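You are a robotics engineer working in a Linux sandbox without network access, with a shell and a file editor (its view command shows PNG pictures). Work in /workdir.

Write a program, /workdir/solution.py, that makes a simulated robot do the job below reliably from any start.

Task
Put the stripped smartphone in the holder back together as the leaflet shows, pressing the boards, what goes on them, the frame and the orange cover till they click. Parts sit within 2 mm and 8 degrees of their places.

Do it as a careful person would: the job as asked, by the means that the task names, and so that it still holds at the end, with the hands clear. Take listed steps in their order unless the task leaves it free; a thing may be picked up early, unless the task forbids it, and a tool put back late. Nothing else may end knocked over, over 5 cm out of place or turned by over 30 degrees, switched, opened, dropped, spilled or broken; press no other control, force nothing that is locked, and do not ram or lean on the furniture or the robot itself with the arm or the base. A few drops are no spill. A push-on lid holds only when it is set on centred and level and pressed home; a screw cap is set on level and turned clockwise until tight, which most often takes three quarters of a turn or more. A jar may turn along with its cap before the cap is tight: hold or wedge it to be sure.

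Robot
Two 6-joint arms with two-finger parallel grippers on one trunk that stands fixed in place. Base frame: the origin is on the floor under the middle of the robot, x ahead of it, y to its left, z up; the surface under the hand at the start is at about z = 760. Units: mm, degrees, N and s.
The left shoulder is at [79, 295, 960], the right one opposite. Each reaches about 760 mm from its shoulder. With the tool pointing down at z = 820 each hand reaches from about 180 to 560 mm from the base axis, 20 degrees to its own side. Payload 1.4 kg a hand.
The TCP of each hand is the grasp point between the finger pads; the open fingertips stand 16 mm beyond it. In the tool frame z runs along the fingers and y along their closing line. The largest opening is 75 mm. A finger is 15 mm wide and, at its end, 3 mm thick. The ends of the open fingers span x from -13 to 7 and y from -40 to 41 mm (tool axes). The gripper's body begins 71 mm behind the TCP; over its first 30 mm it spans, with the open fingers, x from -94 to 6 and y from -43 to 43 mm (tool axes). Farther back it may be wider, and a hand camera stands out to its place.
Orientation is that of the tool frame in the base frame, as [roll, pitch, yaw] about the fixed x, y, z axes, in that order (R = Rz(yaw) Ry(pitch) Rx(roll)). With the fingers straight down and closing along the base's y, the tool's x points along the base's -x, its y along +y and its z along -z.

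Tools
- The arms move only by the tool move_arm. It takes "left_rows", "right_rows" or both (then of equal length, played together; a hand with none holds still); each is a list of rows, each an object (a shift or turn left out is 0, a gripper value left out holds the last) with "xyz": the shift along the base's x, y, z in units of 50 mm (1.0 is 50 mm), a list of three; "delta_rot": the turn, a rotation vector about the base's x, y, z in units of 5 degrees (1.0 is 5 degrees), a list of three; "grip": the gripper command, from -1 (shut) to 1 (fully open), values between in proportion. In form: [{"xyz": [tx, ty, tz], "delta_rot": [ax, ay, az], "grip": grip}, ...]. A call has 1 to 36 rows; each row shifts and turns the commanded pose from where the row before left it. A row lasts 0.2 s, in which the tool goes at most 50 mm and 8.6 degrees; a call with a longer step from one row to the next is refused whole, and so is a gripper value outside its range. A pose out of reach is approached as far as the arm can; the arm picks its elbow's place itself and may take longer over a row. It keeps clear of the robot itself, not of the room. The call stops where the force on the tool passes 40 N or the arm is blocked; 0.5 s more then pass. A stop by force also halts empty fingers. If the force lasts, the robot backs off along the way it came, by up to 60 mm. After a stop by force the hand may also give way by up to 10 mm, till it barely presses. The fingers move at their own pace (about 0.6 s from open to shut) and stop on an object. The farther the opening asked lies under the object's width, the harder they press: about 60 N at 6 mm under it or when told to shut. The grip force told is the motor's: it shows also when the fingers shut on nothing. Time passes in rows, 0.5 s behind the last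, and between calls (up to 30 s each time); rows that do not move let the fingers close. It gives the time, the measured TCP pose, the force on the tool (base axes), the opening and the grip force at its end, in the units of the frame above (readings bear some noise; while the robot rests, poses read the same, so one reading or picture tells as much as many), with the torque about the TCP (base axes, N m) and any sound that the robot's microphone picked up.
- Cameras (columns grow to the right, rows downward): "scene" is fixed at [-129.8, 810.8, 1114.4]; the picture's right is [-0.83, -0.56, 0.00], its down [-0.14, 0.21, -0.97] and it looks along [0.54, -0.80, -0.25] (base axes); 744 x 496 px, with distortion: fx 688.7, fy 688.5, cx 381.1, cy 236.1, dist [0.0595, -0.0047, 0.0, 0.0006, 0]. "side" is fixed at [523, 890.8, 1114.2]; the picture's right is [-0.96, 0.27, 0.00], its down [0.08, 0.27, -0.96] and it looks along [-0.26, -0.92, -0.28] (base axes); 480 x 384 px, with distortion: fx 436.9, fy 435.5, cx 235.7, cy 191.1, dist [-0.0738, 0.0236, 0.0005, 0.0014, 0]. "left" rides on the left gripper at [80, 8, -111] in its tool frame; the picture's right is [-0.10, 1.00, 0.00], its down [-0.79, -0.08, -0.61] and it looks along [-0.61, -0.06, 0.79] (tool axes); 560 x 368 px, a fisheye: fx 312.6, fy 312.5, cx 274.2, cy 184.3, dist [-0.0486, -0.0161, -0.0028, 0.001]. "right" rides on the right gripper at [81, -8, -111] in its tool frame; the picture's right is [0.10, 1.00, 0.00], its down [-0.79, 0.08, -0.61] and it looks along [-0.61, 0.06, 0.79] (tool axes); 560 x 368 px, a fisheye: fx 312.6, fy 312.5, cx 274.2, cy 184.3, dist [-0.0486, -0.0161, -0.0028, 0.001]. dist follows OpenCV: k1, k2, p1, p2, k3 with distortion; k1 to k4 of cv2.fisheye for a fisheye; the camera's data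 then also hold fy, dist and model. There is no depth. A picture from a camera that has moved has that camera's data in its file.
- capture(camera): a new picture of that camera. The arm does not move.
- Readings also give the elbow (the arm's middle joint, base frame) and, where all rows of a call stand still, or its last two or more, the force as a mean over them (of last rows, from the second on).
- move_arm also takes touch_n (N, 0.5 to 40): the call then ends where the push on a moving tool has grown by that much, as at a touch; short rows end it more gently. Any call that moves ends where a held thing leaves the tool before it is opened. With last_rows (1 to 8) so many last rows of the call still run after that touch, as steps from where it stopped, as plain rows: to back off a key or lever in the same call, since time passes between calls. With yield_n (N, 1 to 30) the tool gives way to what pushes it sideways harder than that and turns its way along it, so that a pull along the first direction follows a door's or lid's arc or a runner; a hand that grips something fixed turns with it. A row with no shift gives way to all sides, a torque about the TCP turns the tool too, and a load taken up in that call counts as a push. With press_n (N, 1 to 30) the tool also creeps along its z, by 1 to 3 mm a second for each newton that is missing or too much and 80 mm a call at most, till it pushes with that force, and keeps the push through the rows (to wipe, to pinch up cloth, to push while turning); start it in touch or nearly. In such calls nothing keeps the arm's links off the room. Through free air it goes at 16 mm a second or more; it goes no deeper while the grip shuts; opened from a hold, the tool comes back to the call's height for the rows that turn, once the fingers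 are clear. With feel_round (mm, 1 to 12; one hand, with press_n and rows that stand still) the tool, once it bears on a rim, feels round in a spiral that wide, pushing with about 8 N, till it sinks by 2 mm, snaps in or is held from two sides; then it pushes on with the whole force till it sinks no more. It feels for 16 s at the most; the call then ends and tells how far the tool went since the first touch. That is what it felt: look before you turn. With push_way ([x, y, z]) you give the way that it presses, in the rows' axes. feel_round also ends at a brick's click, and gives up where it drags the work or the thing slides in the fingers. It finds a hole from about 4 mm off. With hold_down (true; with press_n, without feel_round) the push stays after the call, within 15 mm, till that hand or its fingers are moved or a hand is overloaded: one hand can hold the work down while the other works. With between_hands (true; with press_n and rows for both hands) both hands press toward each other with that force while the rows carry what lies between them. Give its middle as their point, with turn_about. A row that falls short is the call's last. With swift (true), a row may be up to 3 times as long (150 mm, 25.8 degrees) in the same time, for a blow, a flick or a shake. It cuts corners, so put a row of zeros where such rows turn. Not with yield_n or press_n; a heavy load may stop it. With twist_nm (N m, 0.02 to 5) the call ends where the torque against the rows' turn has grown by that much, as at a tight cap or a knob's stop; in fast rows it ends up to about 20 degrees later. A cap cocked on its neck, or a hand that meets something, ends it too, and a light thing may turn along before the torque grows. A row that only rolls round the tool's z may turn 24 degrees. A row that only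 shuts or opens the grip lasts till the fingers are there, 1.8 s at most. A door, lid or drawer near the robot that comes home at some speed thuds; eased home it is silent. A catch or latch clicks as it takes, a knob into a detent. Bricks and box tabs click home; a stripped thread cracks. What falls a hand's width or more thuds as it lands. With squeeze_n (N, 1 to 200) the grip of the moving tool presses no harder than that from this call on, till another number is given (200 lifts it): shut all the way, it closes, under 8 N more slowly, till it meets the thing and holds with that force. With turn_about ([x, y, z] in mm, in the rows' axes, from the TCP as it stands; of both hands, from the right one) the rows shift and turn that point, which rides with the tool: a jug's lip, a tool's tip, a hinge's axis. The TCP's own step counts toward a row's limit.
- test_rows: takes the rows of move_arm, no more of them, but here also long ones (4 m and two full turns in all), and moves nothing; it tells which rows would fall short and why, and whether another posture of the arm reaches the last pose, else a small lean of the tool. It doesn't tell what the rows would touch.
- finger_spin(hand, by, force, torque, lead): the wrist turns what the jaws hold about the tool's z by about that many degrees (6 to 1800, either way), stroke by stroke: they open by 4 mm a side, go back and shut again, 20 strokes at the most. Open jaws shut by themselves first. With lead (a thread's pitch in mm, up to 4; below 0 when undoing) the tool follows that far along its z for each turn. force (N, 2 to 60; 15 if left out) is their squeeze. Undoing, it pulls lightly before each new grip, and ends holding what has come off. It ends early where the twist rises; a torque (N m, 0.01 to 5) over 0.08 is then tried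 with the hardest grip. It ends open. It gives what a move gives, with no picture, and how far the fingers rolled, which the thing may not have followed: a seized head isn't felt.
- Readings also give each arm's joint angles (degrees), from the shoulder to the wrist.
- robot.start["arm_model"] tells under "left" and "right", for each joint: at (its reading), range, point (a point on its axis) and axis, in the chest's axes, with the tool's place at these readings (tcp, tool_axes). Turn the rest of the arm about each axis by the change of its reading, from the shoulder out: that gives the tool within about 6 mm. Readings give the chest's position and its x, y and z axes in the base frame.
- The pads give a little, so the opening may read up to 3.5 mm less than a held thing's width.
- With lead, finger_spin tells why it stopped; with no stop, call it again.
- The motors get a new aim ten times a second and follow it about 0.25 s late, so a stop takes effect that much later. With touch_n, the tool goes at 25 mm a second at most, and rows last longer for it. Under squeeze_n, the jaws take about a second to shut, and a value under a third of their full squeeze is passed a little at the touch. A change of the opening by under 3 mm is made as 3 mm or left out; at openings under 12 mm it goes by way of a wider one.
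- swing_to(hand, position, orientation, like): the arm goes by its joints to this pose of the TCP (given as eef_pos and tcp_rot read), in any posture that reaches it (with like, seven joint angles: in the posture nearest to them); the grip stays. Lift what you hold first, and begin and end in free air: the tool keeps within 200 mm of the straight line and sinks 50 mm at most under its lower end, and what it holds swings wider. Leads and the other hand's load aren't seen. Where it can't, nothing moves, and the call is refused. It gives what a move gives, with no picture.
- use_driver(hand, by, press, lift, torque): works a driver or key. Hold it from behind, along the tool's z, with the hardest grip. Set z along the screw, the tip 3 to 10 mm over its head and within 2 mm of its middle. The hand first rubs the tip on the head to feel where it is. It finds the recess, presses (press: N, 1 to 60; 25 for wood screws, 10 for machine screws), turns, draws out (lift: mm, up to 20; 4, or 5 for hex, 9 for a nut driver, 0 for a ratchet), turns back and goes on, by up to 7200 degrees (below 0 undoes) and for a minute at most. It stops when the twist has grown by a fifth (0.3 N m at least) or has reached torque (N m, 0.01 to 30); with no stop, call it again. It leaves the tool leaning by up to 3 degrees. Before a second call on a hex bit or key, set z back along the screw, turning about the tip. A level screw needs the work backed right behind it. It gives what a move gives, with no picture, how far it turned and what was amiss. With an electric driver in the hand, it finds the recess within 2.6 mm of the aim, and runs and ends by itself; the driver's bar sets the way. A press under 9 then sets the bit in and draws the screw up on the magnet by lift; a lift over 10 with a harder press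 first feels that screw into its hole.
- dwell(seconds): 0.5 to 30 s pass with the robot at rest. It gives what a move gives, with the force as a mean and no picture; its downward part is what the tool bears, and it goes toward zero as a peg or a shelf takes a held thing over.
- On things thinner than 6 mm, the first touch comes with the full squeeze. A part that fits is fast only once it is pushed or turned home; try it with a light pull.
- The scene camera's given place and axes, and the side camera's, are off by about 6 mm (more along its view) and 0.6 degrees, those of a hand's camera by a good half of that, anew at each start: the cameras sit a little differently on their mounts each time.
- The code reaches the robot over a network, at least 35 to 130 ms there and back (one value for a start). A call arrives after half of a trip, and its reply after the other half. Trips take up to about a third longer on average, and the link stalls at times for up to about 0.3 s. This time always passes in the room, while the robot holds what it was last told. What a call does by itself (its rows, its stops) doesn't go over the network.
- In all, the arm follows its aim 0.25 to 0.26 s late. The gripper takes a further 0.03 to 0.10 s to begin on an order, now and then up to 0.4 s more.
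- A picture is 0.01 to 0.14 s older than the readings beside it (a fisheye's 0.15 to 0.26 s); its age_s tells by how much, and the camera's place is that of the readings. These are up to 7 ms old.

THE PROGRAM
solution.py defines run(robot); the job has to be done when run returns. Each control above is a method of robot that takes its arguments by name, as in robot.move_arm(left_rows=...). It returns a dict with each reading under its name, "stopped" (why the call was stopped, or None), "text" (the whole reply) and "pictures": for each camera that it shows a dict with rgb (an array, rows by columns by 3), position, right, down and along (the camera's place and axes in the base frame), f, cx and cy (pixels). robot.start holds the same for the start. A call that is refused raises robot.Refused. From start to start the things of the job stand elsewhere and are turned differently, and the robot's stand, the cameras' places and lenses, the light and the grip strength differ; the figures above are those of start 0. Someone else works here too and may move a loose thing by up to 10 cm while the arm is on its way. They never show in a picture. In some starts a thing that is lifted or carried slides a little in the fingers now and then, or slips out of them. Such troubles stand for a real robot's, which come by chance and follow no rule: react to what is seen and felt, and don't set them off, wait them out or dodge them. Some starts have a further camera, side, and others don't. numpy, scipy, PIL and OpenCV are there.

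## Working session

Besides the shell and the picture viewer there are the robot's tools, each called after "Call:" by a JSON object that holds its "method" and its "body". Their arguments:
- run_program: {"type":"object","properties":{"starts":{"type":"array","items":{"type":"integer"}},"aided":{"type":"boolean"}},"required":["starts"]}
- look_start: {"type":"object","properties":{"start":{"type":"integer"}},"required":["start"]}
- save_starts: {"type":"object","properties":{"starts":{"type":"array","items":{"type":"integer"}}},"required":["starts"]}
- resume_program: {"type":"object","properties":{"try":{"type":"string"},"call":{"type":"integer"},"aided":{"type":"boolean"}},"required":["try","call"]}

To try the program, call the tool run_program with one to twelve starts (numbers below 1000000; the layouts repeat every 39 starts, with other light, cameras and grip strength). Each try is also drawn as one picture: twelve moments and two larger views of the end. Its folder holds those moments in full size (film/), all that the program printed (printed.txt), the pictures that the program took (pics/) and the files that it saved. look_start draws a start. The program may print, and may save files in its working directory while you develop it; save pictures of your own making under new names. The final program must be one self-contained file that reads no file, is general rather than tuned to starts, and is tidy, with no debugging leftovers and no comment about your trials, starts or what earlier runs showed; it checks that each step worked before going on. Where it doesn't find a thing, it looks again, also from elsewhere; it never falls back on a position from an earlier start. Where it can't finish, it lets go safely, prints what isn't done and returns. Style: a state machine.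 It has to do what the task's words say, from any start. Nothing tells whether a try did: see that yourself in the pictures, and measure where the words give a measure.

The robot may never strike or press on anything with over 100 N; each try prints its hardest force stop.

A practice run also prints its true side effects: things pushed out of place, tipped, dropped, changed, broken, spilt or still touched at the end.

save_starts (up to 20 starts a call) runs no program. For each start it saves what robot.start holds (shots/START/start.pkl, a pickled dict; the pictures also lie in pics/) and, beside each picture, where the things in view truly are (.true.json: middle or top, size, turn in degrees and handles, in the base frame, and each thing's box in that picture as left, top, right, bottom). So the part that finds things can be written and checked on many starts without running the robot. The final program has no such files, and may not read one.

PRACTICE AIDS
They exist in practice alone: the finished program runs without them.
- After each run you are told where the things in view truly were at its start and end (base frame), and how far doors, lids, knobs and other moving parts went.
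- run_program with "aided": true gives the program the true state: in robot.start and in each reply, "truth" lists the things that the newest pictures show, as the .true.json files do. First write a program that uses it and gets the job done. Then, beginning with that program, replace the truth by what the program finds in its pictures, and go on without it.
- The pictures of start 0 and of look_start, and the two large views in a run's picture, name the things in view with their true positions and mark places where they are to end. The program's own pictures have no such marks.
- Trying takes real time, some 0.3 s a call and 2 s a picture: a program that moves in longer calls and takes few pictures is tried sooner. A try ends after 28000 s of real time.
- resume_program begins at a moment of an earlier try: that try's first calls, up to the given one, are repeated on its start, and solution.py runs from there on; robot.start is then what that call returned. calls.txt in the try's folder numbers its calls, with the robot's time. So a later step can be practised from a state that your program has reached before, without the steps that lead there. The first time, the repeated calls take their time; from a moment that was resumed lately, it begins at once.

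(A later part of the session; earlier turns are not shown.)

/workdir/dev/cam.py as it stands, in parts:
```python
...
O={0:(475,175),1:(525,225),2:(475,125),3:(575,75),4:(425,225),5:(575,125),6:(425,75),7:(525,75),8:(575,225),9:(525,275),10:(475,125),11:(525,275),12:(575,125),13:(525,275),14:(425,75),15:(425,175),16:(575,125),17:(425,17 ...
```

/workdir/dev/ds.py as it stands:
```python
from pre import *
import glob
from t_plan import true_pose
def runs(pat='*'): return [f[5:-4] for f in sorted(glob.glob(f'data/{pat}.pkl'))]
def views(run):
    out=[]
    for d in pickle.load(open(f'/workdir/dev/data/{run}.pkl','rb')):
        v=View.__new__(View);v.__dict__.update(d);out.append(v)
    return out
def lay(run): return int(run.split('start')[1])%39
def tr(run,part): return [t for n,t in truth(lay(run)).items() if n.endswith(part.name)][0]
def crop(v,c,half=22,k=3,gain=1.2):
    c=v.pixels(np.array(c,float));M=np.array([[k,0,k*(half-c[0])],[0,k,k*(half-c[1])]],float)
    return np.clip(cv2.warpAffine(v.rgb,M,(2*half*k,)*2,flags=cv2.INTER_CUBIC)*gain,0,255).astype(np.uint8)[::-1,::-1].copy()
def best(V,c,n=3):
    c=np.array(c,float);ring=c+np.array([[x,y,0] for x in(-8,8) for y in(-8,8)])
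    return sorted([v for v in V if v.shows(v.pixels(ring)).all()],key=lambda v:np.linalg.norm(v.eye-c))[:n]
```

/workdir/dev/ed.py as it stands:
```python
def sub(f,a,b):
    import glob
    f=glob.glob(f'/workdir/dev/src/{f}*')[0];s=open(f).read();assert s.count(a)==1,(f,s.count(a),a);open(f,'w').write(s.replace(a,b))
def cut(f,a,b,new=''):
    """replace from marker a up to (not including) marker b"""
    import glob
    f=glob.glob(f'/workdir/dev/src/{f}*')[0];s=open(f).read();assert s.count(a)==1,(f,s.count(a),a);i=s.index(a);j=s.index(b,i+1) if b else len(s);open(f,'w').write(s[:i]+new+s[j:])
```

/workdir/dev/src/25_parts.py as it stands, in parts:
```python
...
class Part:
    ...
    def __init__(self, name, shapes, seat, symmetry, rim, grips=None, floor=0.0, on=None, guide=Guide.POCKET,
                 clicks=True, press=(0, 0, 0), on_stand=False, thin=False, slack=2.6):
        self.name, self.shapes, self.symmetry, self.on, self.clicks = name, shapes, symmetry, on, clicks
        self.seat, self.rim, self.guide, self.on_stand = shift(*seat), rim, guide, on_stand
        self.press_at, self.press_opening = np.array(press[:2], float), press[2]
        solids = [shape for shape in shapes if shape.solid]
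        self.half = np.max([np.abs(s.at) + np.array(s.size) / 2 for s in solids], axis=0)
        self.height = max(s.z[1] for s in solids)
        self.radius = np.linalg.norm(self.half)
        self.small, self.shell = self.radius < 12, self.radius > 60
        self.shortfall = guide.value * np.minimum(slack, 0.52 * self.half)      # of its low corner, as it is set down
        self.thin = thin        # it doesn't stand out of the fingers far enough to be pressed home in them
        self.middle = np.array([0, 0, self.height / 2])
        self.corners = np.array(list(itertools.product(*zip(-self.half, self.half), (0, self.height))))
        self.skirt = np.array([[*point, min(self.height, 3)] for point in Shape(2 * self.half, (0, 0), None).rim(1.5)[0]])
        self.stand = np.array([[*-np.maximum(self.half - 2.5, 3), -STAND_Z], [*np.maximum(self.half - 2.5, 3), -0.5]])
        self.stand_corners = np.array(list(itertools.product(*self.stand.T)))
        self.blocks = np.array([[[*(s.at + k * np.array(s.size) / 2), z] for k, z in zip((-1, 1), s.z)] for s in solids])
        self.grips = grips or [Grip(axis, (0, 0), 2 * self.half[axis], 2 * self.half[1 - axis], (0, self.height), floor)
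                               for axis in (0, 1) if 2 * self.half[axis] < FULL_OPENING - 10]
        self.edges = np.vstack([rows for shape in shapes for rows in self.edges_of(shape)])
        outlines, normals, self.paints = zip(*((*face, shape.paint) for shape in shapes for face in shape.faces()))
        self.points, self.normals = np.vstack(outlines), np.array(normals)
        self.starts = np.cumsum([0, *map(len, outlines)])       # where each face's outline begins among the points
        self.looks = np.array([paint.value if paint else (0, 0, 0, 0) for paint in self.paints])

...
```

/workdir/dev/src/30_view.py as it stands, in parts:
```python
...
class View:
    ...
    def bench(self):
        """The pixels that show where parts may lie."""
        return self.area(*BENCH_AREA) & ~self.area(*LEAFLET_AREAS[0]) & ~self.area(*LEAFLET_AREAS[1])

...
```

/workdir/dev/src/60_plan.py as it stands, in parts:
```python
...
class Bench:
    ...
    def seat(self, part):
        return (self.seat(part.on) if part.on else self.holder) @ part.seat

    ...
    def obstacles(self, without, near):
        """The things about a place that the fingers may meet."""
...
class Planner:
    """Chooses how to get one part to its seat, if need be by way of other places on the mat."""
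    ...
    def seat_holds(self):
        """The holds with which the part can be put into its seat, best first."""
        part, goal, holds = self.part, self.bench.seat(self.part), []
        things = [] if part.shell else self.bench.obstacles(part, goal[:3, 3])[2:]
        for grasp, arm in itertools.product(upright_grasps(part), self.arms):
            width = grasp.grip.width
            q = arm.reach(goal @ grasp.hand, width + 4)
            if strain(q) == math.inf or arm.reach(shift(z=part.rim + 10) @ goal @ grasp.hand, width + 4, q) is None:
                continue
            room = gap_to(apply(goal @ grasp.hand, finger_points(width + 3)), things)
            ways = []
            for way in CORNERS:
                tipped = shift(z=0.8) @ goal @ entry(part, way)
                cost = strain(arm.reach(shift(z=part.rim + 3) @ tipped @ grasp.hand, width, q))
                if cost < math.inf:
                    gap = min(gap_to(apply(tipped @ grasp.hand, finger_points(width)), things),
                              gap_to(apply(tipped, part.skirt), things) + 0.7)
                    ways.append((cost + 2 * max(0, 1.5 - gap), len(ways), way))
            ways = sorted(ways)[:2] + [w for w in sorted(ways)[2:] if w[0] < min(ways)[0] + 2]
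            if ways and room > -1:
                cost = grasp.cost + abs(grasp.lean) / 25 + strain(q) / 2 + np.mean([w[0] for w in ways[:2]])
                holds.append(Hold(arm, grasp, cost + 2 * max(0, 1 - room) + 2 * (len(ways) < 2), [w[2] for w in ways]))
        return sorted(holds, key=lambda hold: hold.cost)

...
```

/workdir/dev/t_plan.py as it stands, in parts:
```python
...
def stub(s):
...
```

```bash
cd /workdir/dev; cat t_plan.py; cat t_seat.py | head -40; sed -n 280,295p src/70_job.py
```

```text
from pre import *
from cam import O
def true_pose(part,TR):
    t=[t for n,t in TR.items() if n.endswith(part.name)][0]
    z=6.8 if part.on_stand else t['foot_top_z'][0]-766
    return shift(*t['w'][:2],z)@turn('z',t['yaw']+90),t['tilt']
def stub(s):
    st=pickle.load(open(f'/workdir/shots/{s}/start.pkl','rb'))
    arms=[Arm(devrun.Stub(st),n,Counter()) for n in('left','right')]
    for a in arms:a.base=inverse(shift(O[s][0]-15,O[s][1]-135,766))
    b=Bench();TR=truth(s)
    for p in b.parts:
        q,tilt=true_pose(p,TR)
        if tilt>60: q=resting(p,q@turn('x',90 if tilt<130 else 180),q[:2,3],q[2,3])
        elif tilt>2: q=resting(p,q,q[:2,3],None)
        b.note(p,q)
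    return arms,b
d=lambda h:h and (*h.kind,round(float(h.cost),1),h.opening)+(() if h.laid is None else('->',*h.settled[:2,3].round().tolist(),round(heading(h.settled)),quarter_turns(h.settled)))
if __name__=='__main__':
  for s in map(int,sys.argv[1:]):
    arms,b=stub(s);print('start',s,O[s]);T=time.time()
    for p in b.parts:
        t=time.time();pl=Planner(b,arms,p);out=[]
        for k in range(5):
            h=pl.next_move();out.append(d(h))
            if not h or h.laid is None: break
            b.note(p,h.settled)
        if len(out)>1 or not h or h.cost>3: print(f'  {p.name:18}',len(pl.holds),*out,round(time.time()-t,1))
        b.poses[p]=b.seat(p)
    print('  time',round(time.time()-T))
from pre import *
from cam import O
for s in map(int,sys.argv[1:]):
    st=pickle.load(open(f'/workdir/shots/{s}/start.pkl','rb'))
    arms=[Arm(devrun.Stub(st),n,Counter()) for n in('left','right')]
    for a in arms:a.base=inverse(shift(O[s][0]-15,O[s][1]-135,766))
    b=Bench();print('start',s,O[s])
    for p in b.parts:
        H=seat_holds(b,arms,p)
        d=lambda h:(h.arm.name[0],h.grasp.grip.axis,round(heading(h.grasp.hand@FINGERS_DOWN)),h.grasp.lean,round(h.cost,1),len(h.ways),'J3',round(h.arm.reach(b.seat(p)@h.grasp.hand,20)[2]/DEG),h.grasp.hand[:2,3].round().tolist())
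        ax=[[h for h in H if h.grasp.grip.axis==k] for k in (0,1)]
        print(f'{p.name:18}',len(H),*[d(x[0]) if x else None for x in ax])
        b.poses[p]=b.seat(p)
        arm.travel(arm.joints_for(shift(z=HOVER) @ placed @ grasp.hand), hold.opening)
        (examined, sureness), self.examined = self.examined, (None, 0.0)
        seen = self.spot([self.look()], placed, 8)
        if seen is None and examined is not part:
            return self.setback(State.CHECK if over_holder(placed[:3, 3]) and self.setbacks[part] % 2 else State.EXAMINE)
        placed = placed if seen is None else seen
        self.bench.poses[part] = placed
        if self.planner.pick_cost(hold, placed)[0] == math.inf:
            return self.setback(State.PLAN)
        top = apply(placed, part.corners)[:, 2].max()
        rise = top + 2.5 - apply(placed @ grasp.hand, tip_corners(hold.opening))[:, 2].min()
        arm.servo(shift(z=rise) @ placed @ grasp.hand, (1.5, 1.5, 2), 1.5)
        placed = self.refine(placed)
        for attempt in range(4):
            arm.servo(shift(z=0.15 * attempt) @ placed @ grasp.hand, (1.2, 1.2, 0.45), 1.2)
            placed = self.bench.poses[part] = self.refine(placed)
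```

```bash
cd /workdir/dev; cat src/35_find.py; cat t_stock.py
```

```text
# ---------------------------------------------------------------- finding parts

def over_mat(points):
    """How far points lie within the mat's outline (negative outside)."""
    x, y = points[..., 0], points[..., 1]
    return np.minimum(np.minimum(x - MAT[0], MAT[1] - x), np.minimum(y - MAT[2], MAT[3] - y))


def over_holder(point, margin=0.0):
    return bool(np.all(np.abs(point[:2]) < np.array(HOLDER[:2]) + margin))


class Drawing:
    """How a part at a pose looks from a place; project gives the pixels of points."""

    def __init__(self, part, placed, eye, project, margin):
        pixels = project(apply(placed, part.points))
        self.corner = np.floor(pixels.min(0)).astype(int) - margin
        self.size = np.ceil(pixels.max(0)).astype(int) + margin + 1 - self.corner
        self.fine = 3 if self.size.max() < 80 else 1
        pixels = np.rint(16 * ((pixels - self.corner + 0.5) * self.fine - 0.5)).astype(np.int32)
        self.faces = np.zeros(self.size[::-1] * self.fine, np.uint8)      # the face at each spot, counted from one
        sights = apply(inverse(placed), eye) - part.points[part.starts[:-1]]
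        for face in np.flatnonzero((sights * part.normals).sum(1) > 0):
            cv2.fillPoly(self.faces, [pixels[part.starts[face]:part.starts[face + 1]]],
                         int(face) + 1 if part.paints[face] else 0, shift=4)

    def painted(self, values, blur):
        """The picture of a row of values for each face, blurred like a camera's."""
        image = np.vstack([0 * values[0], values]).astype(np.float32)[self.faces]
        return cv2.GaussianBlur(cv2.resize(image, self.size, interpolation=cv2.INTER_AREA), (0, 0), blur)


def compare(view, seen, part, placed, shifts, on_bench=True):
    """The evidence in a view for a part at a pose moved by each of these level shifts, and how much of it is seen.

    It is the mean log odds of its pixels against their showing the bare bench or just anything.
    Pixels close round it that don't look like the bench speak against it.
    """
    middle = apply(placed, part.middle)
    centre = view.pixels(middle + np.vstack([np.zeros(3), np.column_stack([shifts, 0 * shifts[:, 0]])]))
    scale = view.focal[0] / np.linalg.norm(middle - view.eye)
    drawing = Drawing(part, placed, view.eye, view.pixels, round(3 * scale) + 2)
    columns, rows = (start + np.arange(size) for start, size in zip(drawing.corner, drawing.size))
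    bare, plain = view.bare if on_bench else (np.full_like(view.shades, 0.7), np.zeros(seen.shape))
    ground = bare.take(rows, 0, mode="clip").take(columns, 1, mode="clip")
    lit = np.clip((part.normals @ placed[2, :3] - 0.15) / 0.7, 0, 1)[:, None]
    shine = part.looks[:, 3:]
    aside = 0.19 - 0.12 * shine + (0.13 + 0.14 * shine) * cv2.mean(ground)[:3]      # the light on upright faces
    doubt = lit * (0.13 + 0.12 * shine) + (1 - lit) * 0.35 + 0.6 * lit * (1 - lit)
    image = drawing.painted(np.hstack([part.looks[:, :3] * (lit + (1 - lit) * aside), 0 * lit + 1, doubt]), 0.9)
    if over_mat(apply(placed, part.corners)).max() < 1 and over_mat(middle + unit(view.eye - middle)) > over_mat(middle):
        image *= ~view.mat.take(rows, 0, mode="clip").take(columns, 1, mode="clip")[..., None]      # it lies behind the mat's edge
    share = image[..., 3:4]
    expected = tint(image[..., :3] + (1 - share) * ground)
    slope = cv2.magnitude(*(cv2.Sobel(expected, -1, *way, ksize=1) for way in ((1, 0), (0, 1))))
    spread = cv2.magnitude((image[..., 4:] + 0.15 * (1 - share)) * np.float32([1, 0.2, 0.14]), 0.3 * slope)
    outside = cv2.distanceTransform(np.uint8(share < 0.3), cv2.DIST_L2, 3)
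    stride = 1 + int(math.sqrt(share.sum() / 250))
    chosen = (rows[:, None] % stride == 0) & (columns % stride == 0)
    inner = chosen & (share[..., 0] > (0.4 if on_bench else 0.8))
    offsets = np.rint(centre[1:] - centre[0]).astype(int)

    def spots(where):
        v, u = np.nonzero(where)
        return np.ravel_multi_index((rows[v] + offsets[:, 1:], columns[u] + offsets[:, :1]), seen.shape, "clip")

    at, about = spots(inner), spots(chosen & (outside > 1.5) & (outside < 1.5 + 2.5 * scale))
    like = likeness(view.tints.reshape(-1, 3).take(at, 0) - expected[inner], spread[inner])
    shown, count = seen.take(at), max(inner.sum(), 1)
    if on_bench:
        like = 0.45 * np.log(0.1 + like / spread[inner].prod(1) / (150 + 3000 * plain.take(at)))
    clutter = (seen.take(about) * np.maximum(1 - 3 * plain.take(about), 0)).sum(1) * on_bench
    return ((shown * like).sum(1) - (1.0 if part.small else 0.4) * clutter) / count, shown.sum(1) / count


class Chart:
    """The whole bench from straight above, pieced together from many views."""

    CELL, ORIGIN, HEIGHT = 2.0, np.array([-226.0, -380.0]), 4.0

    def __init__(self, sights):
        x, y = np.arange(self.ORIGIN[0], 104, self.CELL), np.arange(self.ORIGIN[1], -self.ORIGIN[1], self.CELL)
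        grid = np.stack(np.broadcast_arrays(x[:, None], y[None], self.HEIGHT), -1)
        total, mixed = 1e-9, 0.0
        for view, seen in sights:
            pixels = view.pixels(grid)
            layers = view.colours(pixels, np.dstack([view.tints, 1 - view.bare[1]]).astype(np.float32))
            weight = view.colours(pixels, np.float32(seen)) * (200 / np.linalg.norm(grid - view.eye, axis=2)[..., None]) ** 6
            total, mixed = total + weight, mixed + weight * layers
        self.seen = total[..., 0] > 0.002
        self.tints, self.strange = np.float32(mixed / total)[..., :3], np.float32((mixed / total)[..., 3] * self.seen)

    def peaks(self, scores, least, apart, count):
        """The cells with the highest scores."""
        scores, cells = scores.copy(), []
        while len(cells) < count and scores.max() > least:
            cells.append(np.unravel_index(scores.argmax(), scores.shape))
            cv2.circle(scores, tuple(map(int, cells[-1][::-1])), round(apart / self.CELL), -1.0, -1)
        return cells

    def specks(self, count):
        """Where something small may lie."""
        smooth = cv2.GaussianBlur(self.strange, (0, 0), 4 / self.CELL)
        xx, xy, yy = (cv2.Sobel(smooth, -1, *order, ksize=3) for order in ((2, 0), (1, 1), (0, 2)))
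        roundness = -(xx + yy) / 2 - 0.8 * np.hypot((xx - yy) / 2, xy)
        return [self.ORIGIN + self.CELL * np.array(cell) for cell in self.peaks(roundness, 0.035, 9, count)]

    def likely_lies(self, part):
        """Where a large part may lie, and at which bearings."""
        paints, scores = {paint for paint in part.paints if paint}, []
        layers = [np.float32(self.seen * (2 * likeness(self.tints - tint(paint.rgb), (0.3, 0.06, 0.045)) + self.strange - 1.5))
                  for paint in paints] + [-0.5 * self.strange]
        bearings = np.arange(0, 360 / part.symmetry, 12)
        for bearing in bearings:
            drawing = Drawing(part, turn("z", bearing), 1e5 * UP, lambda points: points[:, 1::-1] / self.CELL, 4)
            masks = [drawing.painted(np.equal(part.paints, paint)[:, None], 0.3) for paint in paints]
            outside = cv2.distanceTransform(np.uint8(sum(masks) < 0.3), cv2.DIST_L2, 3)
            score = sum(cv2.filter2D(layer, -1, mask, anchor=(-drawing.corner).tolist(), borderType=cv2.BORDER_CONSTANT)
                        for layer, mask in zip(layers, masks + [np.float32((outside > 1.5) & (outside < 3.5))]))
            scores.append(score / np.sum(masks))
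        return [(self.ORIGIN + self.CELL * np.array(cell), bearings[np.argmax(scores, 0)[cell]])
                for cell in self.peaks(np.max(scores, 0), -0.3, 0.7 * part.radius, 3)]


def levels_at(part, place, reach):
    """The heights of what may bear a part near a place; None stands for leaning on the mat's edge."""
    depth = over_mat(np.asarray(place))
    return ([0.0] * int(depth > -reach) + [TABLE_Z] * int(depth < reach - min(part.half))
            + [None] * int(-part.radius - reach < depth < reach) + [STAND_Z] * int(part.on_stand and depth > 0))


def resting(part, facing, place, level):
    """The pose of a part with this rotation whose middle is over a place."""
    rotation, corners = facing[:3, :3], part.corners - part.middle
    if level is None:
        beyond = np.array([MAT[0] - place[0], place[0] - MAT[1], MAT[2] - place[1], place[1] - MAT[3]])
        outward = np.array([[-1, 0, 0], [1, 0, 0], [0, -1, 0], [0, 1, 0]])[beyond.argmax()]
        extent, thickness, tilt = (corners @ rotation.T @ outward).max(), (corners @ rotation[2]).max(), 0.0
        for _ in range(4):
            tilt = min(50 * DEG, math.atan2(-TABLE_Z, beyond.max() + extent * math.cos(tilt) - thickness * math.sin(tilt)))
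        rotation, level = spin(np.cross(UP, outward), tilt) @ rotation, TABLE_Z
    return shift(place[0], place[1], level - (corners @ rotation[2]).min()) @ pose(rotation) @ shift(*-part.middle)


@dataclass
class Find:
    score: float
    pose: np.ndarray
    level: float


def sights_of(views, hidden):
    """Each view with the pixels in which it shows the bench, and not one of these things."""
    return [(view, view.free & view.bench & ~view.behind(hidden)) for view in views]


def best_sights(sights, part, place, count=3):
    ring = np.array([[place[0] + x, place[1] + y, 3.0] for x, y in itertools.product(np.linspace(-0.6, 0.6, 3) * part.radius, repeat=2)])
    merits = [view.shows(view.pixels(ring), seen).mean() * (200 / np.linalg.norm(view.eye - ring[4])) ** 2 for view, seen in sights]
    return [sights[i] for i in np.argsort(merits)[::-1][:count] if merits[i] > 0.25 * max(merits) > 0]


def search(sights, part, around, reach, bearings, swing, facing, level, hopeless=-math.inf):
    """The best pose of a part within reach of a place and within a swing of these bearings, and the evidence for it."""
    step = np.clip(min(part.half) / 3, 1.4, 4)
    spread = step * np.arange(-(reach // step), reach // step + 1)
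    shifts = np.stack(np.meshgrid(spread, spread), -1).reshape(-1, 2)
    fine = np.stack(np.meshgrid(*[np.linspace(-1, 1, 5)] * 2), -1).reshape(-1, 2)
    around = np.array(around[:2], float)
    for some, slack in ((1, 0.4), (2, 0.2), (4, 0)):
        poses = [resting(part, turn("z", bearing) @ facing, around, level) for bearing in bearings]
        scores, shares = np.array([np.sum([compare(*sight, part, placed, shifts) for sight in sights[:some]], axis=0)
                                   for placed in poses]).swapaxes(0, 1)
        scores /= np.maximum(shares, 0.8)
        bonus = 0.1 * part.on_stand * np.cos(part.symmetry * DEG * np.array([[heading(placed)] for placed in poses]))
        scores += bonus
        i, j = np.unravel_index(scores.argmax(), scores.shape)
        around += shifts[j]
        found = Find(scores[i, j], shift(*shifts[j]) @ poses[i], level)
        if found.score < hopeless - slack:
            break
        bearings, shifts = bearings[i] + swing * np.array([-0.67, 0, 0.67]), step * fine
        step, swing = step / 2.5, swing / 3
    if len(sights) > 1 and found.score > hopeless - 0.25:      # each view may be a little off
        shifts = 1.8 * fine
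        scores, shares = np.array([compare(*sight, part, found.pose, shifts) for sight in sights[:4]]).swapaxes(0, 1)
        best = np.arange(len(scores)), (scores - 0.025 * (shifts ** 2).sum(1)).argmax(1)
        found.score = (scores - 0.025 * (shifts ** 2).sum(1))[best].sum() / max(shares[best].sum(), 0.8) + bonus[i, 0]
    depth = over_mat(around)
    if level == 0 and depth < -1.5 or level is None and depth > 2.5 or level == TABLE_Z and depth > 2 - min(*part.half, part.height / 2):
        found.score -= 0.3      # it couldn't lie so
    return found


def search_lies(sights, part, place, bearing, least, prejudice):
    """The best way for a part to lie near a place; the plain ways are preferred, upright by so much."""
    best, reach = Find(least, None, None), 5 if part.small else 10
    for facing, level in itertools.product(part.facings(prejudice < math.inf), levels_at(part, place, reach) if sights else []):
        span = 360 / part.symmetry if abs(facing[2, 2]) > 0.5 else 360
        bearings, swing = (np.arange(0, span, 30), 15) if part.small else (bearing + np.array([-6, 0, 6]), 3)
        find = search(sights, part, place, reach, bearings, swing, facing, level, best.score)
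        find.score -= (prejudice if facing[2, 2] < 0.5 else 0) + min(0.08, prejudice) * (level is None)
        find.score -= 0.2 * (part.on_stand and level != STAND_Z)
        if DEBUG > 1: print("     ", part.name, place, facing[2, :3], level, round(find.score, 2))  # dev
        best = max(best, find, key=lambda f: f.score)
    return best


def silhouette(part, placed):
    """A part's corners, with a margin."""
    return apply(placed, part.corners + np.sign(part.corners - part.middle) * [1, 1, 0.4] * (1.2 + part.radius / 30))


def on_stand(part, placed):
    return part.on_stand and bool(abs(placed[2, 3] - STAND_Z) < 1)


SURVEY_ROUNDS = ((0.6, False, math.inf), (0.45, True, math.inf), (-0.4, True, 0.15))


def take_stock(views, parts, hidden, shunned, rounds, near=None):
    """Finds these parts in the views, anywhere or near a place; shunned are (part, place) pairs that have proved wrong.

    Each round has the least score that counts, whether small parts are sought, and the prejudice for upright ones.
    """
    found, hidden = {}, list(hidden)
    for least, small, prejudice in rounds:
        missing = [part for part in parts if part not in found and (small or not part.small)]
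        if not missing:
            continue
        sights, offers = sights_of(views, hidden), []
        chart = Chart(sights)
        specks = [(place, 0) for place in chart.specks(len(missing) + 7)]
        for part in missing:
            lies = specks if part.small else chart.likely_lies(part)
            if near is not None:
                lies = [lie for lie in lies if np.linalg.norm(lie[0] - near) < 15] or [(near, 0)] * int(part.small)
            for place, bearing in lies:
                find = search_lies(best_sights(sights, part, place), part, place, bearing, least, prejudice)
                find.score -= 0.3 * sum(other is part and np.linalg.norm(place - at) < 10 for other, at in shunned)
                if DEBUG and find.pose is not None: print(prejudice, part.name, place, round(find.score, 2), find.level, find.pose[2, :3])  # dev
                offers += [(find, part)] * int(find.score > least)
        for find, part in sorted(offers, key=lambda offer: -offer[0].score):
            plumb = apply(find.pose, part.middle) + np.outer(np.arange(-9, 10), UP)
            if part not in found and all(gap_to(plumb, [(other.pose, p.blocks)]) > 1 for p, other in found.items()):
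                found[part] = find
                hidden += [silhouette(part, find.pose)] + [apply(find.pose, part.stand_corners)] * on_stand(part, find.pose)
    return found


DEBUG, DUMP = False, []  # dev


def fit_part(views, part, start, information, reaches=(3, 2, 1.5), expected=None):
    sights = [(view, part.edges_from(apply(inverse(start), view.eye))) for view in views]
    return fit_edges(sights, start, information, reaches, expected)


def lying(placed, rise, tilt):
    """Information matrix of a part that lies on something, with its height and tilt known so well."""
    to_outer = np.kron(np.eye(2), placed[:3, :3])
    return to_outer.T @ certainty((2, 2, rise), (tilt, tilt, 8)) @ to_outer


def lies_flat(placed):
    return np.abs(placed[2, :3]).max() > math.cos(1.5 * DEG)


def lies_plainly(part, placed):
    """Upright and, if it is small, clear of the mat's edge."""
    return placed[2, 2] > math.cos(1.5 * DEG) and (not part.small or over_mat(placed[:3, 3]) > 6)


def fit_lying(views, part, start):
    """The pose of a part on the bench, from a rough one."""
    if not lies_flat(start):
        return fit_part(views, part, start, lying(start, 1.2, 8 if part.small else 3), (4, 3, 2, 1.5)).pose
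    flat = fit_part(views, part, start, lying(start, 0.03, 0.05))
    free = flat if part.small else fit_part(views, part, flat.pose, lying(start, 2, 3), (6, 4, 2.5, 1.5))
    return free.pose if free.matched > 1.15 * flat.matched + 5 else flat.pose


def resemblance(views, part, placed):
    """From 0 to 1: how well the pictures' colours match those of a part at a pose."""
    like, seen = np.sum([compare(view, view.free, part, placed, np.zeros((1, 2)), False) for view in views], axis=0)[:, 0]
    return like / (seen + 1e-6)


def best_fit(views, part, expected, information, nudges):
    """The best of several edge fits, begun at these shifts from where a part is expected."""
    fits = [fit_part(views, part, expected @ shift(*nudge), information, (2.5, 1.5, 1.5), expected) for nudge in nudges]
    for fit in fits:
        fit.resemblance = resemblance(views, part, fit.pose)
    return max(fits, key=lambda f: (f.share + 0.1) * (f.resemblance + 0.1) * (1 - 0.01 * apart(expected, f.pose)[0] ** 2))
from ds import *
from t_plan import true_pose
def report(run,V):
    TR=truth(lay(run));parts=make_parts();t=time.process_time()
    F=take_stock(V,parts,[HOLDER_CORNERS,KNOB_CORNERS],[],SURVEY_ROUNDS);out=[];sc=[]
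    for p in parts:
        q,tilt=true_pose(p,TR);c=tr(run,p)['w']
        if p not in F: out.append(f'MISSING {p.name} {c} tilt {tilt}');sc.append('--');continue
        f=F[p];m=apply(f.pose,p.middle);e=np.linalg.norm((m-c)[:2]);n=360/p.symmetry;dy=(heading(f.pose)-heading(q)+n/2)%n-n/2;ft=np.degrees(np.arccos(min(1,f.pose[2,2])));sc.append(f'{f.score*100:.0f}')
        if e>4 or (abs(dy)>16 and p.symmetry<12 and tilt<50) or abs(ft-tilt)>9 or abs(m[2]-c[2])>3.5 or f.score<.25 or tilt>15: out.append(f'{"WRONG "+str(m.round()) if e>8 else ""}{p.name} {c} e {e:.1f} dz {m[2]-c[2]:.1f} dy {dy:.0f} tilt {ft:.0f}/{tilt} sc {f.score:.2f}')
    print(run,len(V),f'cpu {time.process_time()-t:.0f}',' '.join(sc),end='');print('',*out,sep='\n    ',flush=True)
if __name__=='__main__':
    S.DEBUG='-d' in sys.argv
    for pat in sys.argv[1:]:
      for run in runs(pat): report(run,views(run))
```

```bash
cd /workdir/dev; cat > t_holds.py <<'E'
from t_plan import *
for s in map(int,sys.argv[1:]):
    arms,b=stub(s);print('start',s,O[s])
    for p in b.parts:
        if p.name.split()[0] in ('link','mid','rear','battery','connector') or O[s][0]>600:
            pl=Planner(b,arms,p)
            print(f'  {p.name:18}',len(pl.holds),[(*h.kind,round(float(h.cost),1),len(h.ways)) for h in pl.holds[:3]])
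        b.poses[p]=b.seat(p)
E
(python t_holds.py 4 0 38 1 3 5 30 31 33 36 > /tmp/h.txt 2>&1 &) ; timeout 500 python t_stock.py '026*' ; cat /tmp/h.txt
```

```text
026_start11 12 cpu 29 64 76 97 88 71 70 144 94 19 44 107 154 90 114 122 129
    wide camera [-204.  211.   -1.] e 1.1 dz 0.0 dy -7 tilt 90/90 sc 0.19
026_start12 12 cpu 26 103 81 73 77 86 77 127 95 20 44 118 163 77 119 148 124
    wide camera [-33. 326.   3.] e 1.4 dz -0.1 dy -5 tilt 0/0 sc 0.20
026_start14 12 cpu 28 122 18 89 81 92 83 154 99 38 62 114 175 108 127 130 163
    selfie camera [-194.  167.    0.] e 0.7 dz 0.2 dy -3 tilt 43/44 sc 0.18
026_start15 12 cpu 20 84 80 91 40 90 76 137 71 56 42 94 143 85 125 137 163
    vibration motor [-193. -178.   -1.] e 0.9 dz -0.1 dy -2 tilt 90/90 sc 0.40
026_start18 12 cpu 19 108 83 59 -3 82 79 139 105 31 79 105 165 85 118 126 160
    WRONG [-180.  296.    3.]vibration motor [  83. -231.   -1.] e 589.0 dz 3.5 dy 11 tilt 0/90 sc -0.03
026_start19 12 cpu 22 94 64 95 81 87 81 139 91 30 69 95 150 105 113 94 121
    wide camera [63. 86.  3.] e 1.4 dz -0.1 dy -18 tilt 0/0 sc 0.30
026_start20 12 cpu 24 112 94 75 82 79 77 149 102 68 76 42 160 86 119 132 134
    loudspeaker [ -48. -334.    1.] e 4.6 dz -4.4 dy 38 tilt 0/30 sc 0.42
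026_start24 12 cpu 24 66 56 84 25 97 81 142 53 58 70 99 170 53 111 146 164
    WRONG [-153.  158.    3.]headphone module [  6. 341.  -2.] e 242.8 dz 4.9 dy -56 tilt 180/90 sc 0.66
    WRONG [  9. 345.  -3.]vibration motor [ 45. 136.   3.] e 211.9 dz -6.4 dy 11 tilt 180/0 sc 0.25
    WRONG [-121.  131.    3.]link strip [-130.  138.    3.] e 11.7 dz -0.2 dy -1 tilt 0/0 sc 0.53
026_start26 12 cpu 22 111 80 71 91 82 78 145 106 59 27 126 174 108 118 107 150
    main camera [-60. 338.   0.] e 1.8 dz -0.1 dy -5 tilt 90/90 sc 0.27
026_start29 12 cpu 28 96 58 44 79 86 78 135 79 10 78 121 164 93 117 99 150
    wide camera [-201.   46.   -1.] e 0.9 dz 0.0 dy 0 tilt 90/90 sc 0.10
026_start3 12 cpu 25 101 82 95 41 95 85 142 100 47 77 72 165 96 119 139 148
    loudspeaker [-197.   29.    0.] e 0.4 dz 0.4 dy -0 tilt 23/21 sc 0.72
026_start38 12 cpu 26 103 58 50 87 67 74 149 99 60 62 29 164 97 118 132 170
    earpiece [-208. -145.   -3.] e 0.7 dz 0.5 dy 7 tilt 90/180 sc 0.50
start 4 (425, 225)
  battery            80 [('left', 0, -90, 0, -6.3, 4), ('left', 0, -90, 0, -5.4, 4), ('left', 0, -90, 0, -5.3, 4)]
  link strip         10 [('left', 0, 90, 0, 1.7, 4), ('left', 0, -90, 0, 1.7, 4), ('right', 0, 90, 4, 6.6, 4)]
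  connector clip     99 [('left', 0, 90, 0, -5.2, 4), ('left', 0, 90, 0, -5.2, 4), ('left', 0, -90, 0, -5.2, 4)]
  mid frame          58 [('left', 0, 90, 0, -7.2, 3), ('left', 0, -90, 0, -7.2, 4), ('left', 0, -90, 1, -6.7, 4)]
  rear cover         58 [('left', 0, 90, 0, -7.2, 3), ('left', 0, -90, 0, -7.2, 4), ('left', 0, -90, 1, -6.7, 4)]
start 0 (475, 175)
  battery            70 [('left', 0, -90, 0, -4.7, 3), ('left', 0, -90, 1, -4.5, 4), ('left', 0, -90, 0, -4.4, 3)]
  link strip         9 [('left', 0, -90, 0, 6.4, 4), ('right', 0, 90, 4, 6.6, 4), ('left', 0, -90, 4, 6.6, 4)]
  connector clip     83 [('left', 0, 90, 0, -5.2, 4), ('left', 0, -90, 0, -5.0, 4), ('left', 0, -90, 0, -4.9, 4)]
  mid frame          49 [('left', 0, -90, 1, -6.7, 4), ('left', 0, -90, 0, -6.6, 3), ('left', 0, 90, -2, -6.6, 4)]
  rear cover         48 [('left', 0, -90, 0, -6.8, 2), ('left', 0, -90, 1, -6.7, 4), ('left', 0, 90, -2, -6.6, 4)]
start 38 (525, 125)
  battery            46 [('right', 0, -90, -2, -4.2, 4), ('right', 0, -90, 0, -3.7, 3), ('right', 0, -90, -2, -3.3, 4)]
  link strip         8 [('right', 0, 90, 4, 6.6, 4), ('left', 0, -90, 4, 6.6, 4), ('right', 0, 90, 4, 7.5, 4)]
  connector clip     63 [('left', 0, 90, -2, -3.3, 4), ('left', 0, 90, -3, -2.9, 4), ('right', 0, -90, -3, -2.9, 4)]
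  mid frame          38 [('right', 0, -90, -2, -6.6, 4), ('left', 0, 90, -3, -6.0, 4), ('right', 0, -90, -3, -6.0, 4)]
  rear cover         38 [('right', 0, -90, -2, -6.6, 4), ('left', 0, 90, -3, -6.0, 3), ('right', 0, -90, -3, -6.0, 4)]
start 1 (525, 225)
  battery            54 [('left', 0, 90, 0, -6.3, 4), ('left', 0, 90, 0, -5.4, 4), ('left', 0, 90, 0, -5.3, 4)]
  link strip         9 [('left', 0, 90, 0, 1.7, 4), ('left', 0, -90, 4, 6.6, 4), ('left', 0, -90, 4, 7.5, 4)]
  connector clip     67 [('left', 0, 90, 0, -5.2, 4), ('left', 0, 90, 0, -5.2, 4), ('left', 0, 90, 0, -4.7, 4)]
  mid frame          45 [('left', 0, 90, 0, -7.2, 4), ('left', 0, 90, -2, -6.6, 4), ('left', 0, -90, 1, -6.5, 4)]
  rear cover         44 [('left', 0, 90, 0, -7.2, 4), ('left', 0, -90, 1, -6.6, 2), ('left', 0, 90, 1, -6.6, 2)]
start 3 (575, 75)
  battery            23 [('right', 0, -90, -3, -3.1, 4), ('right', 0, -90, -2, -2.7, 2), ('right', 0, -90, -3, -2.2, 4)]
  link strip         4 [('right', 0, 90, 4, 8.0, 4), ('right', 0, 90, 4, 8.8, 4), ('right', 0, 90, 4, 9.0, 4)]
  connector clip     27 [('right', 0, -90, -3, -2.0, 4), ('right', 0, -90, -3, -1.2, 4), ('right', 0, -90, -3, -1.1, 4)]
  mid frame          19 [('right', 0, -90, -3, -5.7, 4), ('right', 0, -90, -3, -4.5, 4), ('right', 0, -90, -2, -4.5, 2)]
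  rear cover         18 [('right', 0, -90, -3, -5.8, 2), ('right', 0, -90, -2, -5.1, 2), ('right', 0, -90, -2, -4.7, 2)]
start 5 (575, 125)
  battery            21 [('right', 0, -90, -3, -2.6, 4), ('right', 1, 0, 3, -1.9, 4), ('right', 0, -90, -3, -1.8, 4)]
  link strip         4 [('right', 0, 90, 4, 11.0, 4), ('right', 0, 90, 4, 11.4, 4), ('right', 0, 90, 4, 12.0, 4)]
  connector clip     27 [('left', 0, 90, -3, -1.0, 4), ('left', 1, 0, 4, -0.2, 4), ('right', 1, 0, 4, -0.2, 4)]
  mid frame          16 [('right', 0, -90, -3, -5.0, 3), ('right', 0, -90, -3, -4.2, 4), ('left', 0, 90, -3, -4.1, 2)]
  rear cover         16 [('right', 0, -90, -3, -5.3, 2), ('left', 0, 90, -3, -4.7, 2), ('right', 0, -90, -3, -4.4, 2)]
start 30 (625, 225)
  headphone module   10 [('left', 1, 0, 3, -1.6, 2), ('left', 1, 0, 4, -1.3, 4), ('left', 1, 0, 3, -0.7, 2)]
  selfie camera      14 [('left', 1, 0, 3, -1.1, 3), ('left', 1, 0, 2, -0.8, 2), ('left', 1, 0, 4, -0.7, 4)]
  earpiece           7 [('left', 1, 0, 3, -0.8, 3), ('left', 1, 0, 4, -0.7, 4), ('left', 1, 0, 3, 0.0, 3)]
  vibration motor    5 [('left', 1, 0, 4, 0.6, 2), ('left', 1, 0, 4, 1.4, 2), ('left', 1, 0, 4, 1.5, 2)]
  charging board     4 [('left', 1, 0, 4, -0.8, 3), ('left', 1, 0, 4, 0.1, 3), ('left', 1, 0, 4, 0.1, 3)]
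  logic board        16 [('left', 1, 0, 3, 1.1, 4), ('left', 1, 0, 4, 1.5, 4), ('left', 1, 0, 4, 1.5, 4)]
  sim reader         10 [('left', 1, 0, 4, -0.1, 4), ('left', 1, 0, 3, 0.3, 2), ('left', 1, 0, 4, 0.4, 4)]
  shield can         8 [('left', 1, 0, 3, -0.7, 3), ('left', 1, 0, 4, -0.2, 4), ('left', 1, 0, 3, 0.1, 3)]
  wide camera        10 [('left', 1, 0, 3, -1.9, 2), ('left', 1, 0, 4, -1.6, 4), ('left', 1, 0, 3, -1.0, 2)]
  main camera        13 [('left', 1, 0, 3, -2.6, 3), ('left', 1, 0, 4, -2.1, 4), ('left', 1, 0, 3, -1.6, 3)]
  loudspeaker        9 [('left', 1, 0, 4, -1.0, 3), ('left', 1, 0, 4, -0.3, 3), ('left', 1, 0, 4, 0.0, 3)]
  battery            5 [('left', 1, 0, 4, -1.5, 4), ('left', 1, 0, 3, -0.2, 2), ('left', 1, 0, 4, 2.3, 4)]
  link strip         0 []
  connector clip     8 [('left', 1, 0, 3, -0.2, 4), ('left', 1, 0, 4, -0.2, 4), ('left', 1, 0, 3, 0.5, 4)]
  mid frame          0 []
  rear cover         0 []
start 31 (625, 175)
  headphone module   10 [('left', 1, 0, 4, -1.3, 3), ('left', 1, 0, 4, -0.6, 3), ('left', 1, 0, 4, -0.3, 3)]
  selfie camera      9 [('left', 1, 0, 3, -1.1, 3), ('left', 1, 0, 4, -0.7, 4), ('left', 1, 0, 3, -0.5, 3)]
  earpiece           7 [('left', 1, 0, 4, -0.7, 4), ('left', 1, 0, 3, -0.4, 2), ('left', 1, 0, 4, 0.3, 4)]
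  vibration motor    2 [('right', 1, 0, 4, 3.5, 2), ('right', 1, 0, 4, 4.0, 2)]
  charging board     4 [('right', 1, 0, 4, -0.4, 3), ('right', 1, 0, 4, 0.5, 3), ('right', 1, 0, 4, 0.6, 3)]
  logic board        9 [('left', 1, 0, 3, 1.2, 4), ('left', 1, 0, 4, 1.5, 4), ('left', 1, 0, 3, 2.0, 4)]
  sim reader         5 [('left', 1, 0, 4, 0.1, 3), ('left', 1, 0, 4, 0.6, 2), ('left', 1, 0, 4, 1.0, 3)]
  shield can         8 [('left', 1, 0, 4, -0.2, 4), ('left', 1, 0, 3, 0.1, 2), ('left', 1, 0, 4, 0.6, 4)]
  wide camera        8 [('left', 1, 0, 4, -1.5, 3), ('left', 1, 0, 4, -0.7, 3), ('left', 1, 0, 4, -0.4, 3)]
  main camera        10 [('left', 1, 0, 3, -2.3, 2), ('left', 1, 0, 4, -2.1, 4), ('left', 1, 0, 3, -1.4, 2)]
  loudspeaker        10 [('right', 1, 0, 4, -0.7, 2), ('right', 1, 0, 4, -0.1, 2), ('right', 1, 0, 4, 0.2, 2)]
  battery            3 [('left', 1, 0, 4, -0.7, 3), ('left', 1, 0, 4, 4.0, 3), ('left', 1, 0, 4, 4.8, 2)]
  link strip         0 []
  connector clip     7 [('left', 1, 0, 4, -0.2, 4), ('left', 1, 0, 4, 0.8, 4), ('left', 1, 0, 4, 2.0, 4)]
  mid frame          0 []
  rear cover         0 []
start 33 (625, 225)
  headphone module   10 [('left', 1, 0, 3, -1.6, 2), ('left', 1, 0, 4, -1.3, 4), ('left', 1, 0, 3, -0.7, 2)]
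  selfie camera      14 [('left', 1, 0, 3, -1.1, 3), ('left', 1, 0, 2, -0.8, 2), ('left', 1, 0, 4, -0.7, 4)]
  earpiece           7 [('left', 1, 0, 3, -0.8, 3), ('left', 1, 0, 4, -0.7, 4), ('left', 1, 0, 3, 0.0, 3)]
  vibration motor    5 [('left', 1, 0, 4, 0.6, 2), ('left', 1, 0, 4, 1.4, 2), ('left', 1, 0, 4, 1.5, 2)]
  charging board     4 [('left', 1, 0, 4, -0.8, 3), ('left', 1, 0, 4, 0.1, 3), ('left', 1, 0, 4, 0.2, 3)]
  logic board        16 [('left', 1, 0, 3, 1.1, 4), ('left', 1, 0, 4, 1.5, 4), ('left', 1, 0, 4, 1.5, 4)]
  sim reader         10 [('left', 1, 0, 4, -0.1, 4), ('left', 1, 0, 3, 0.3, 2), ('left', 1, 0, 4, 0.4, 4)]
  shield can         8 [('left', 1, 0, 3, -0.7, 3), ('left', 1, 0, 4, -0.2, 4), ('left', 1, 0, 3, 0.1, 3)]
  wide camera        10 [('left', 1, 0, 3, -1.8, 2), ('left', 1, 0, 4, -1.6, 4), ('left', 1, 0, 3, -1.0, 2)]
  main camera        12 [('left', 1, 0, 3, -2.6, 3), ('left', 1, 0, 4, -2.1, 4), ('left', 1, 0, 3, -1.6, 3)]
  loudspeaker        9 [('left', 1, 0, 4, -0.9, 3), ('left', 1, 0, 4, -0.3, 3), ('left', 1, 0, 4, 0.0, 3)]
  battery            5 [('left', 1, 0, 4, -1.5, 4), ('left', 1, 0, 3, -0.2, 2), ('left', 1, 0, 4, 2.3, 4)]
  link strip         0 []
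  connector clip     8 [('left', 1, 0, 3, -0.2, 4), ('left', 1, 0, 4, -0.2, 4), ('left', 1, 0, 3, 0.5, 4)]
  mid frame          0 []
  rear cover         0 []
start 36 (625, 125)
  headphone module   5 [('left', 1, 0, 4, -0.7, 2), ('left', 1, 0, 4, 0.1, 2), ('left', 1, 0, 4, 0.2, 2)]
  selfie camera      9 [('left', 1, 0, 4, -0.7, 3), ('left', 1, 0, 3, -0.4, 2), ('left', 1, 0, 4, -0.1, 3)]
  earpiece           5 [('left', 1, 0, 4, -0.6, 3), ('left', 1, 0, 4, 0.4, 3), ('left', 1, 0, 4, 0.6, 3)]
  vibration motor    5 [('right', 1, 0, 4, -0.5, 2), ('right', 1, 0, 4, 0.2, 2), ('right', 1, 0, 4, 0.4, 2)]
  charging board     9 [('right', 1, 0, 4, -1.5, 4), ('right', 1, 0, 4, -0.7, 4), ('right', 1, 0, 4, -0.4, 4)]
  logic board        9 [('left', 1, 0, 4, 1.5, 4), ('left', 1, 0, 4, 2.3, 4), ('left', 1, 0, 4, 2.8, 4)]
  sim reader         3 [('left', 1, 0, 4, 3.2, 2), ('left', 1, 0, 4, 3.5, 2), ('left', 1, 0, 4, 4.0, 2)]
  shield can         8 [('left', 1, 0, 4, 0.2, 3), ('left', 1, 0, 4, 1.1, 2), ('left', 1, 0, 4, 1.2, 3)]
  wide camera        5 [('left', 1, 0, 4, -0.5, 2), ('left', 1, 0, 4, 0.1, 2), ('left', 1, 0, 4, 0.8, 2)]
  main camera        7 [('left', 1, 0, 4, -2.1, 3), ('left', 1, 0, 4, -1.3, 3), ('left', 1, 0, 4, -1.1, 3)]
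  loudspeaker        10 [('right', 1, 0, 3, -1.1, 2), ('right', 1, 0, 4, -1.0, 4), ('right', 1, 0, 4, -0.4, 4)]
  battery            3 [('right', 1, 0, 4, -0.7, 3), ('right', 1, 0, 4, 3.4, 2), ('right', 1, 0, 4, 4.8, 2)]
  link strip         0 []
  connector clip     6 [('left', 1, 0, 4, 2.2, 4), ('left', 1, 0, 4, 2.3, 4), ('right', 1, 0, 4, 5.0, 4)]
  mid frame          0 []
  rear cover         0 []
```

```bash
cd /workdir/dev; python - <<'E'
from ed import *
sub('25','self.small, self.shell = self.radius < 12, self.radius > 60','self.small, self.long, self.shell = self.radius < 12, max(self.half) > 30, self.radius > 60')
sub('60','''        things = [] if part.shell else self.bench.obstacles(part, goal[:3, 3])[2:]
        for grasp''','''        things = [] if part.long else self.bench.obstacles(part, goal[:3, 3])[2:]      # long ones lie over the rest
        for grasp''')
E
python t_holds.py 38 5 | head -20; (python t_plan.py 6 22 24 > /tmp/p1.txt &); python t_plan.py 15 18 26 ; sleep 20; cat /tmp/p1.txt
```

```text
start 38 (525, 125)
  battery            46 [('right', 0, -90, -2, -4.2, 4), ('right', 0, -90, 0, -3.7, 3), ('right', 0, -90, -2, -3.3, 4)]
  link strip         27 [('right', 0, -90, -2, -3.0, 4), ('right', 0, -90, -2, -2.2, 4), ('right', 0, -90, -3, -2.2, 4)]
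  connector clip     63 [('left', 0, 90, -2, -3.3, 4), ('left', 0, 90, -3, -2.9, 4), ('right', 0, -90, -3, -2.9, 4)]
  mid frame          38 [('right', 0, -90, -2, -6.6, 4), ('left', 0, 90, -3, -6.0, 4), ('right', 0, -90, -3, -6.0, 4)]
  rear cover         38 [('right', 0, -90, -2, -6.6, 4), ('left', 0, 90, -3, -6.0, 3), ('right', 0, -90, -3, -6.0, 4)]
start 5 (575, 125)
  battery            21 [('right', 0, -90, -3, -2.6, 4), ('right', 1, 0, 3, -1.9, 4), ('right', 0, -90, -3, -1.8, 4)]
  link strip         11 [('right', 0, -90, -3, -0.9, 4), ('right', 0, -90, -3, -0.0, 4), ('right', 0, -90, -3, 0.9, 4)]
  connector clip     27 [('left', 0, 90, -3, -1.0, 4), ('left', 1, 0, 4, -0.2, 4), ('right', 1, 0, 4, -0.2, 4)]
  mid frame          16 [('right', 0, -90, -3, -5.0, 3), ('right', 0, -90, -3, -4.2, 4), ('left', 0, 90, -3, -4.1, 2)]
  rear cover         16 [('right', 0, -90, -3, -5.3, 2), ('left', 0, 90, -3, -4.7, 2), ('right', 0, -90, -3, -4.4, 2)]
start 15 (425, 175)
  vibration motor    100 None 1.7
  link strip         44 ('left', 0, 90, -4, -7.6, 17, '->', -110.0, -20.0, 150, 0) ('left', 0, -90, 0, -4.1, 17) 2.3
  rear cover         54 ('right', 0, -90, 0, -14.3, np.float64(69.05), '->', -90.0, -180.0, 150, 0) ('left', 0, -90, 0, -7.1, np.float64(69.05)) 5.9
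  time 43
start 18 (575, 125)
  vibration motor    16 None 0.8
  link strip         11 ('right', 0, -90, 2, -3.4, 17, '->', -150.0, -40.0, 180, 0) ('right', 0, -90, -3, -0.8, 17) 1.4
  rear cover         16 ('right', 0, 90, 0, -12.4, np.float64(69.05), '->', -150.0, -40.0, 0, 0) ('right', 0, -90, -3, -5.3, np.float64(69.05)) 3.5
  time 18
start 26 (475, 225)
  earpiece           75 ('right', 1, 0, 0, -11.8, np.float64(16.95), '->', -150.0, -80.0, 0, 0) ('left', 1, 0, 0, -4.9, np.float64(16.95)) 4.1
  main camera        96 None 2.4
  time 34
start 6 (425, 75)
  headphone module   100 None 2.5
  selfie camera      96 ('left', 1, 0, 2, 3.2, np.float64(19.1)) 2.9
  time 42
start 22 (575, 125)
  headphone module   18 None 1.1
  rear cover         16 ('right', 0, 90, 0, -10.6, np.float64(69.05), '->', -150.0, -40.0, 0, 0) ('right', 0, -90, -3, -5.3, np.float64(69.05)) 3.4
  time 18
start 24 (475, 225)
  headphone module   82 ('left', 0, -90, 9, 13.8, np.float64(11.9), '->', -151.0, -82.0, 150, 1) ('left', 0, 90, -5, -7.4, np.float64(17.9), '->', -150.0, -80.0, 150, 0) ('left', 0, 90, 0, -6.0, np.float64(17.9)) 5.9
  battery            70 ('right', 0, -90, 0, -12.5, np.float64(58.0), '->', -150.0, -100.0, 90, 0) ('left', 0, -90, 0, -6.3, np.float64(58.0)) 3.6
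  time 36
```

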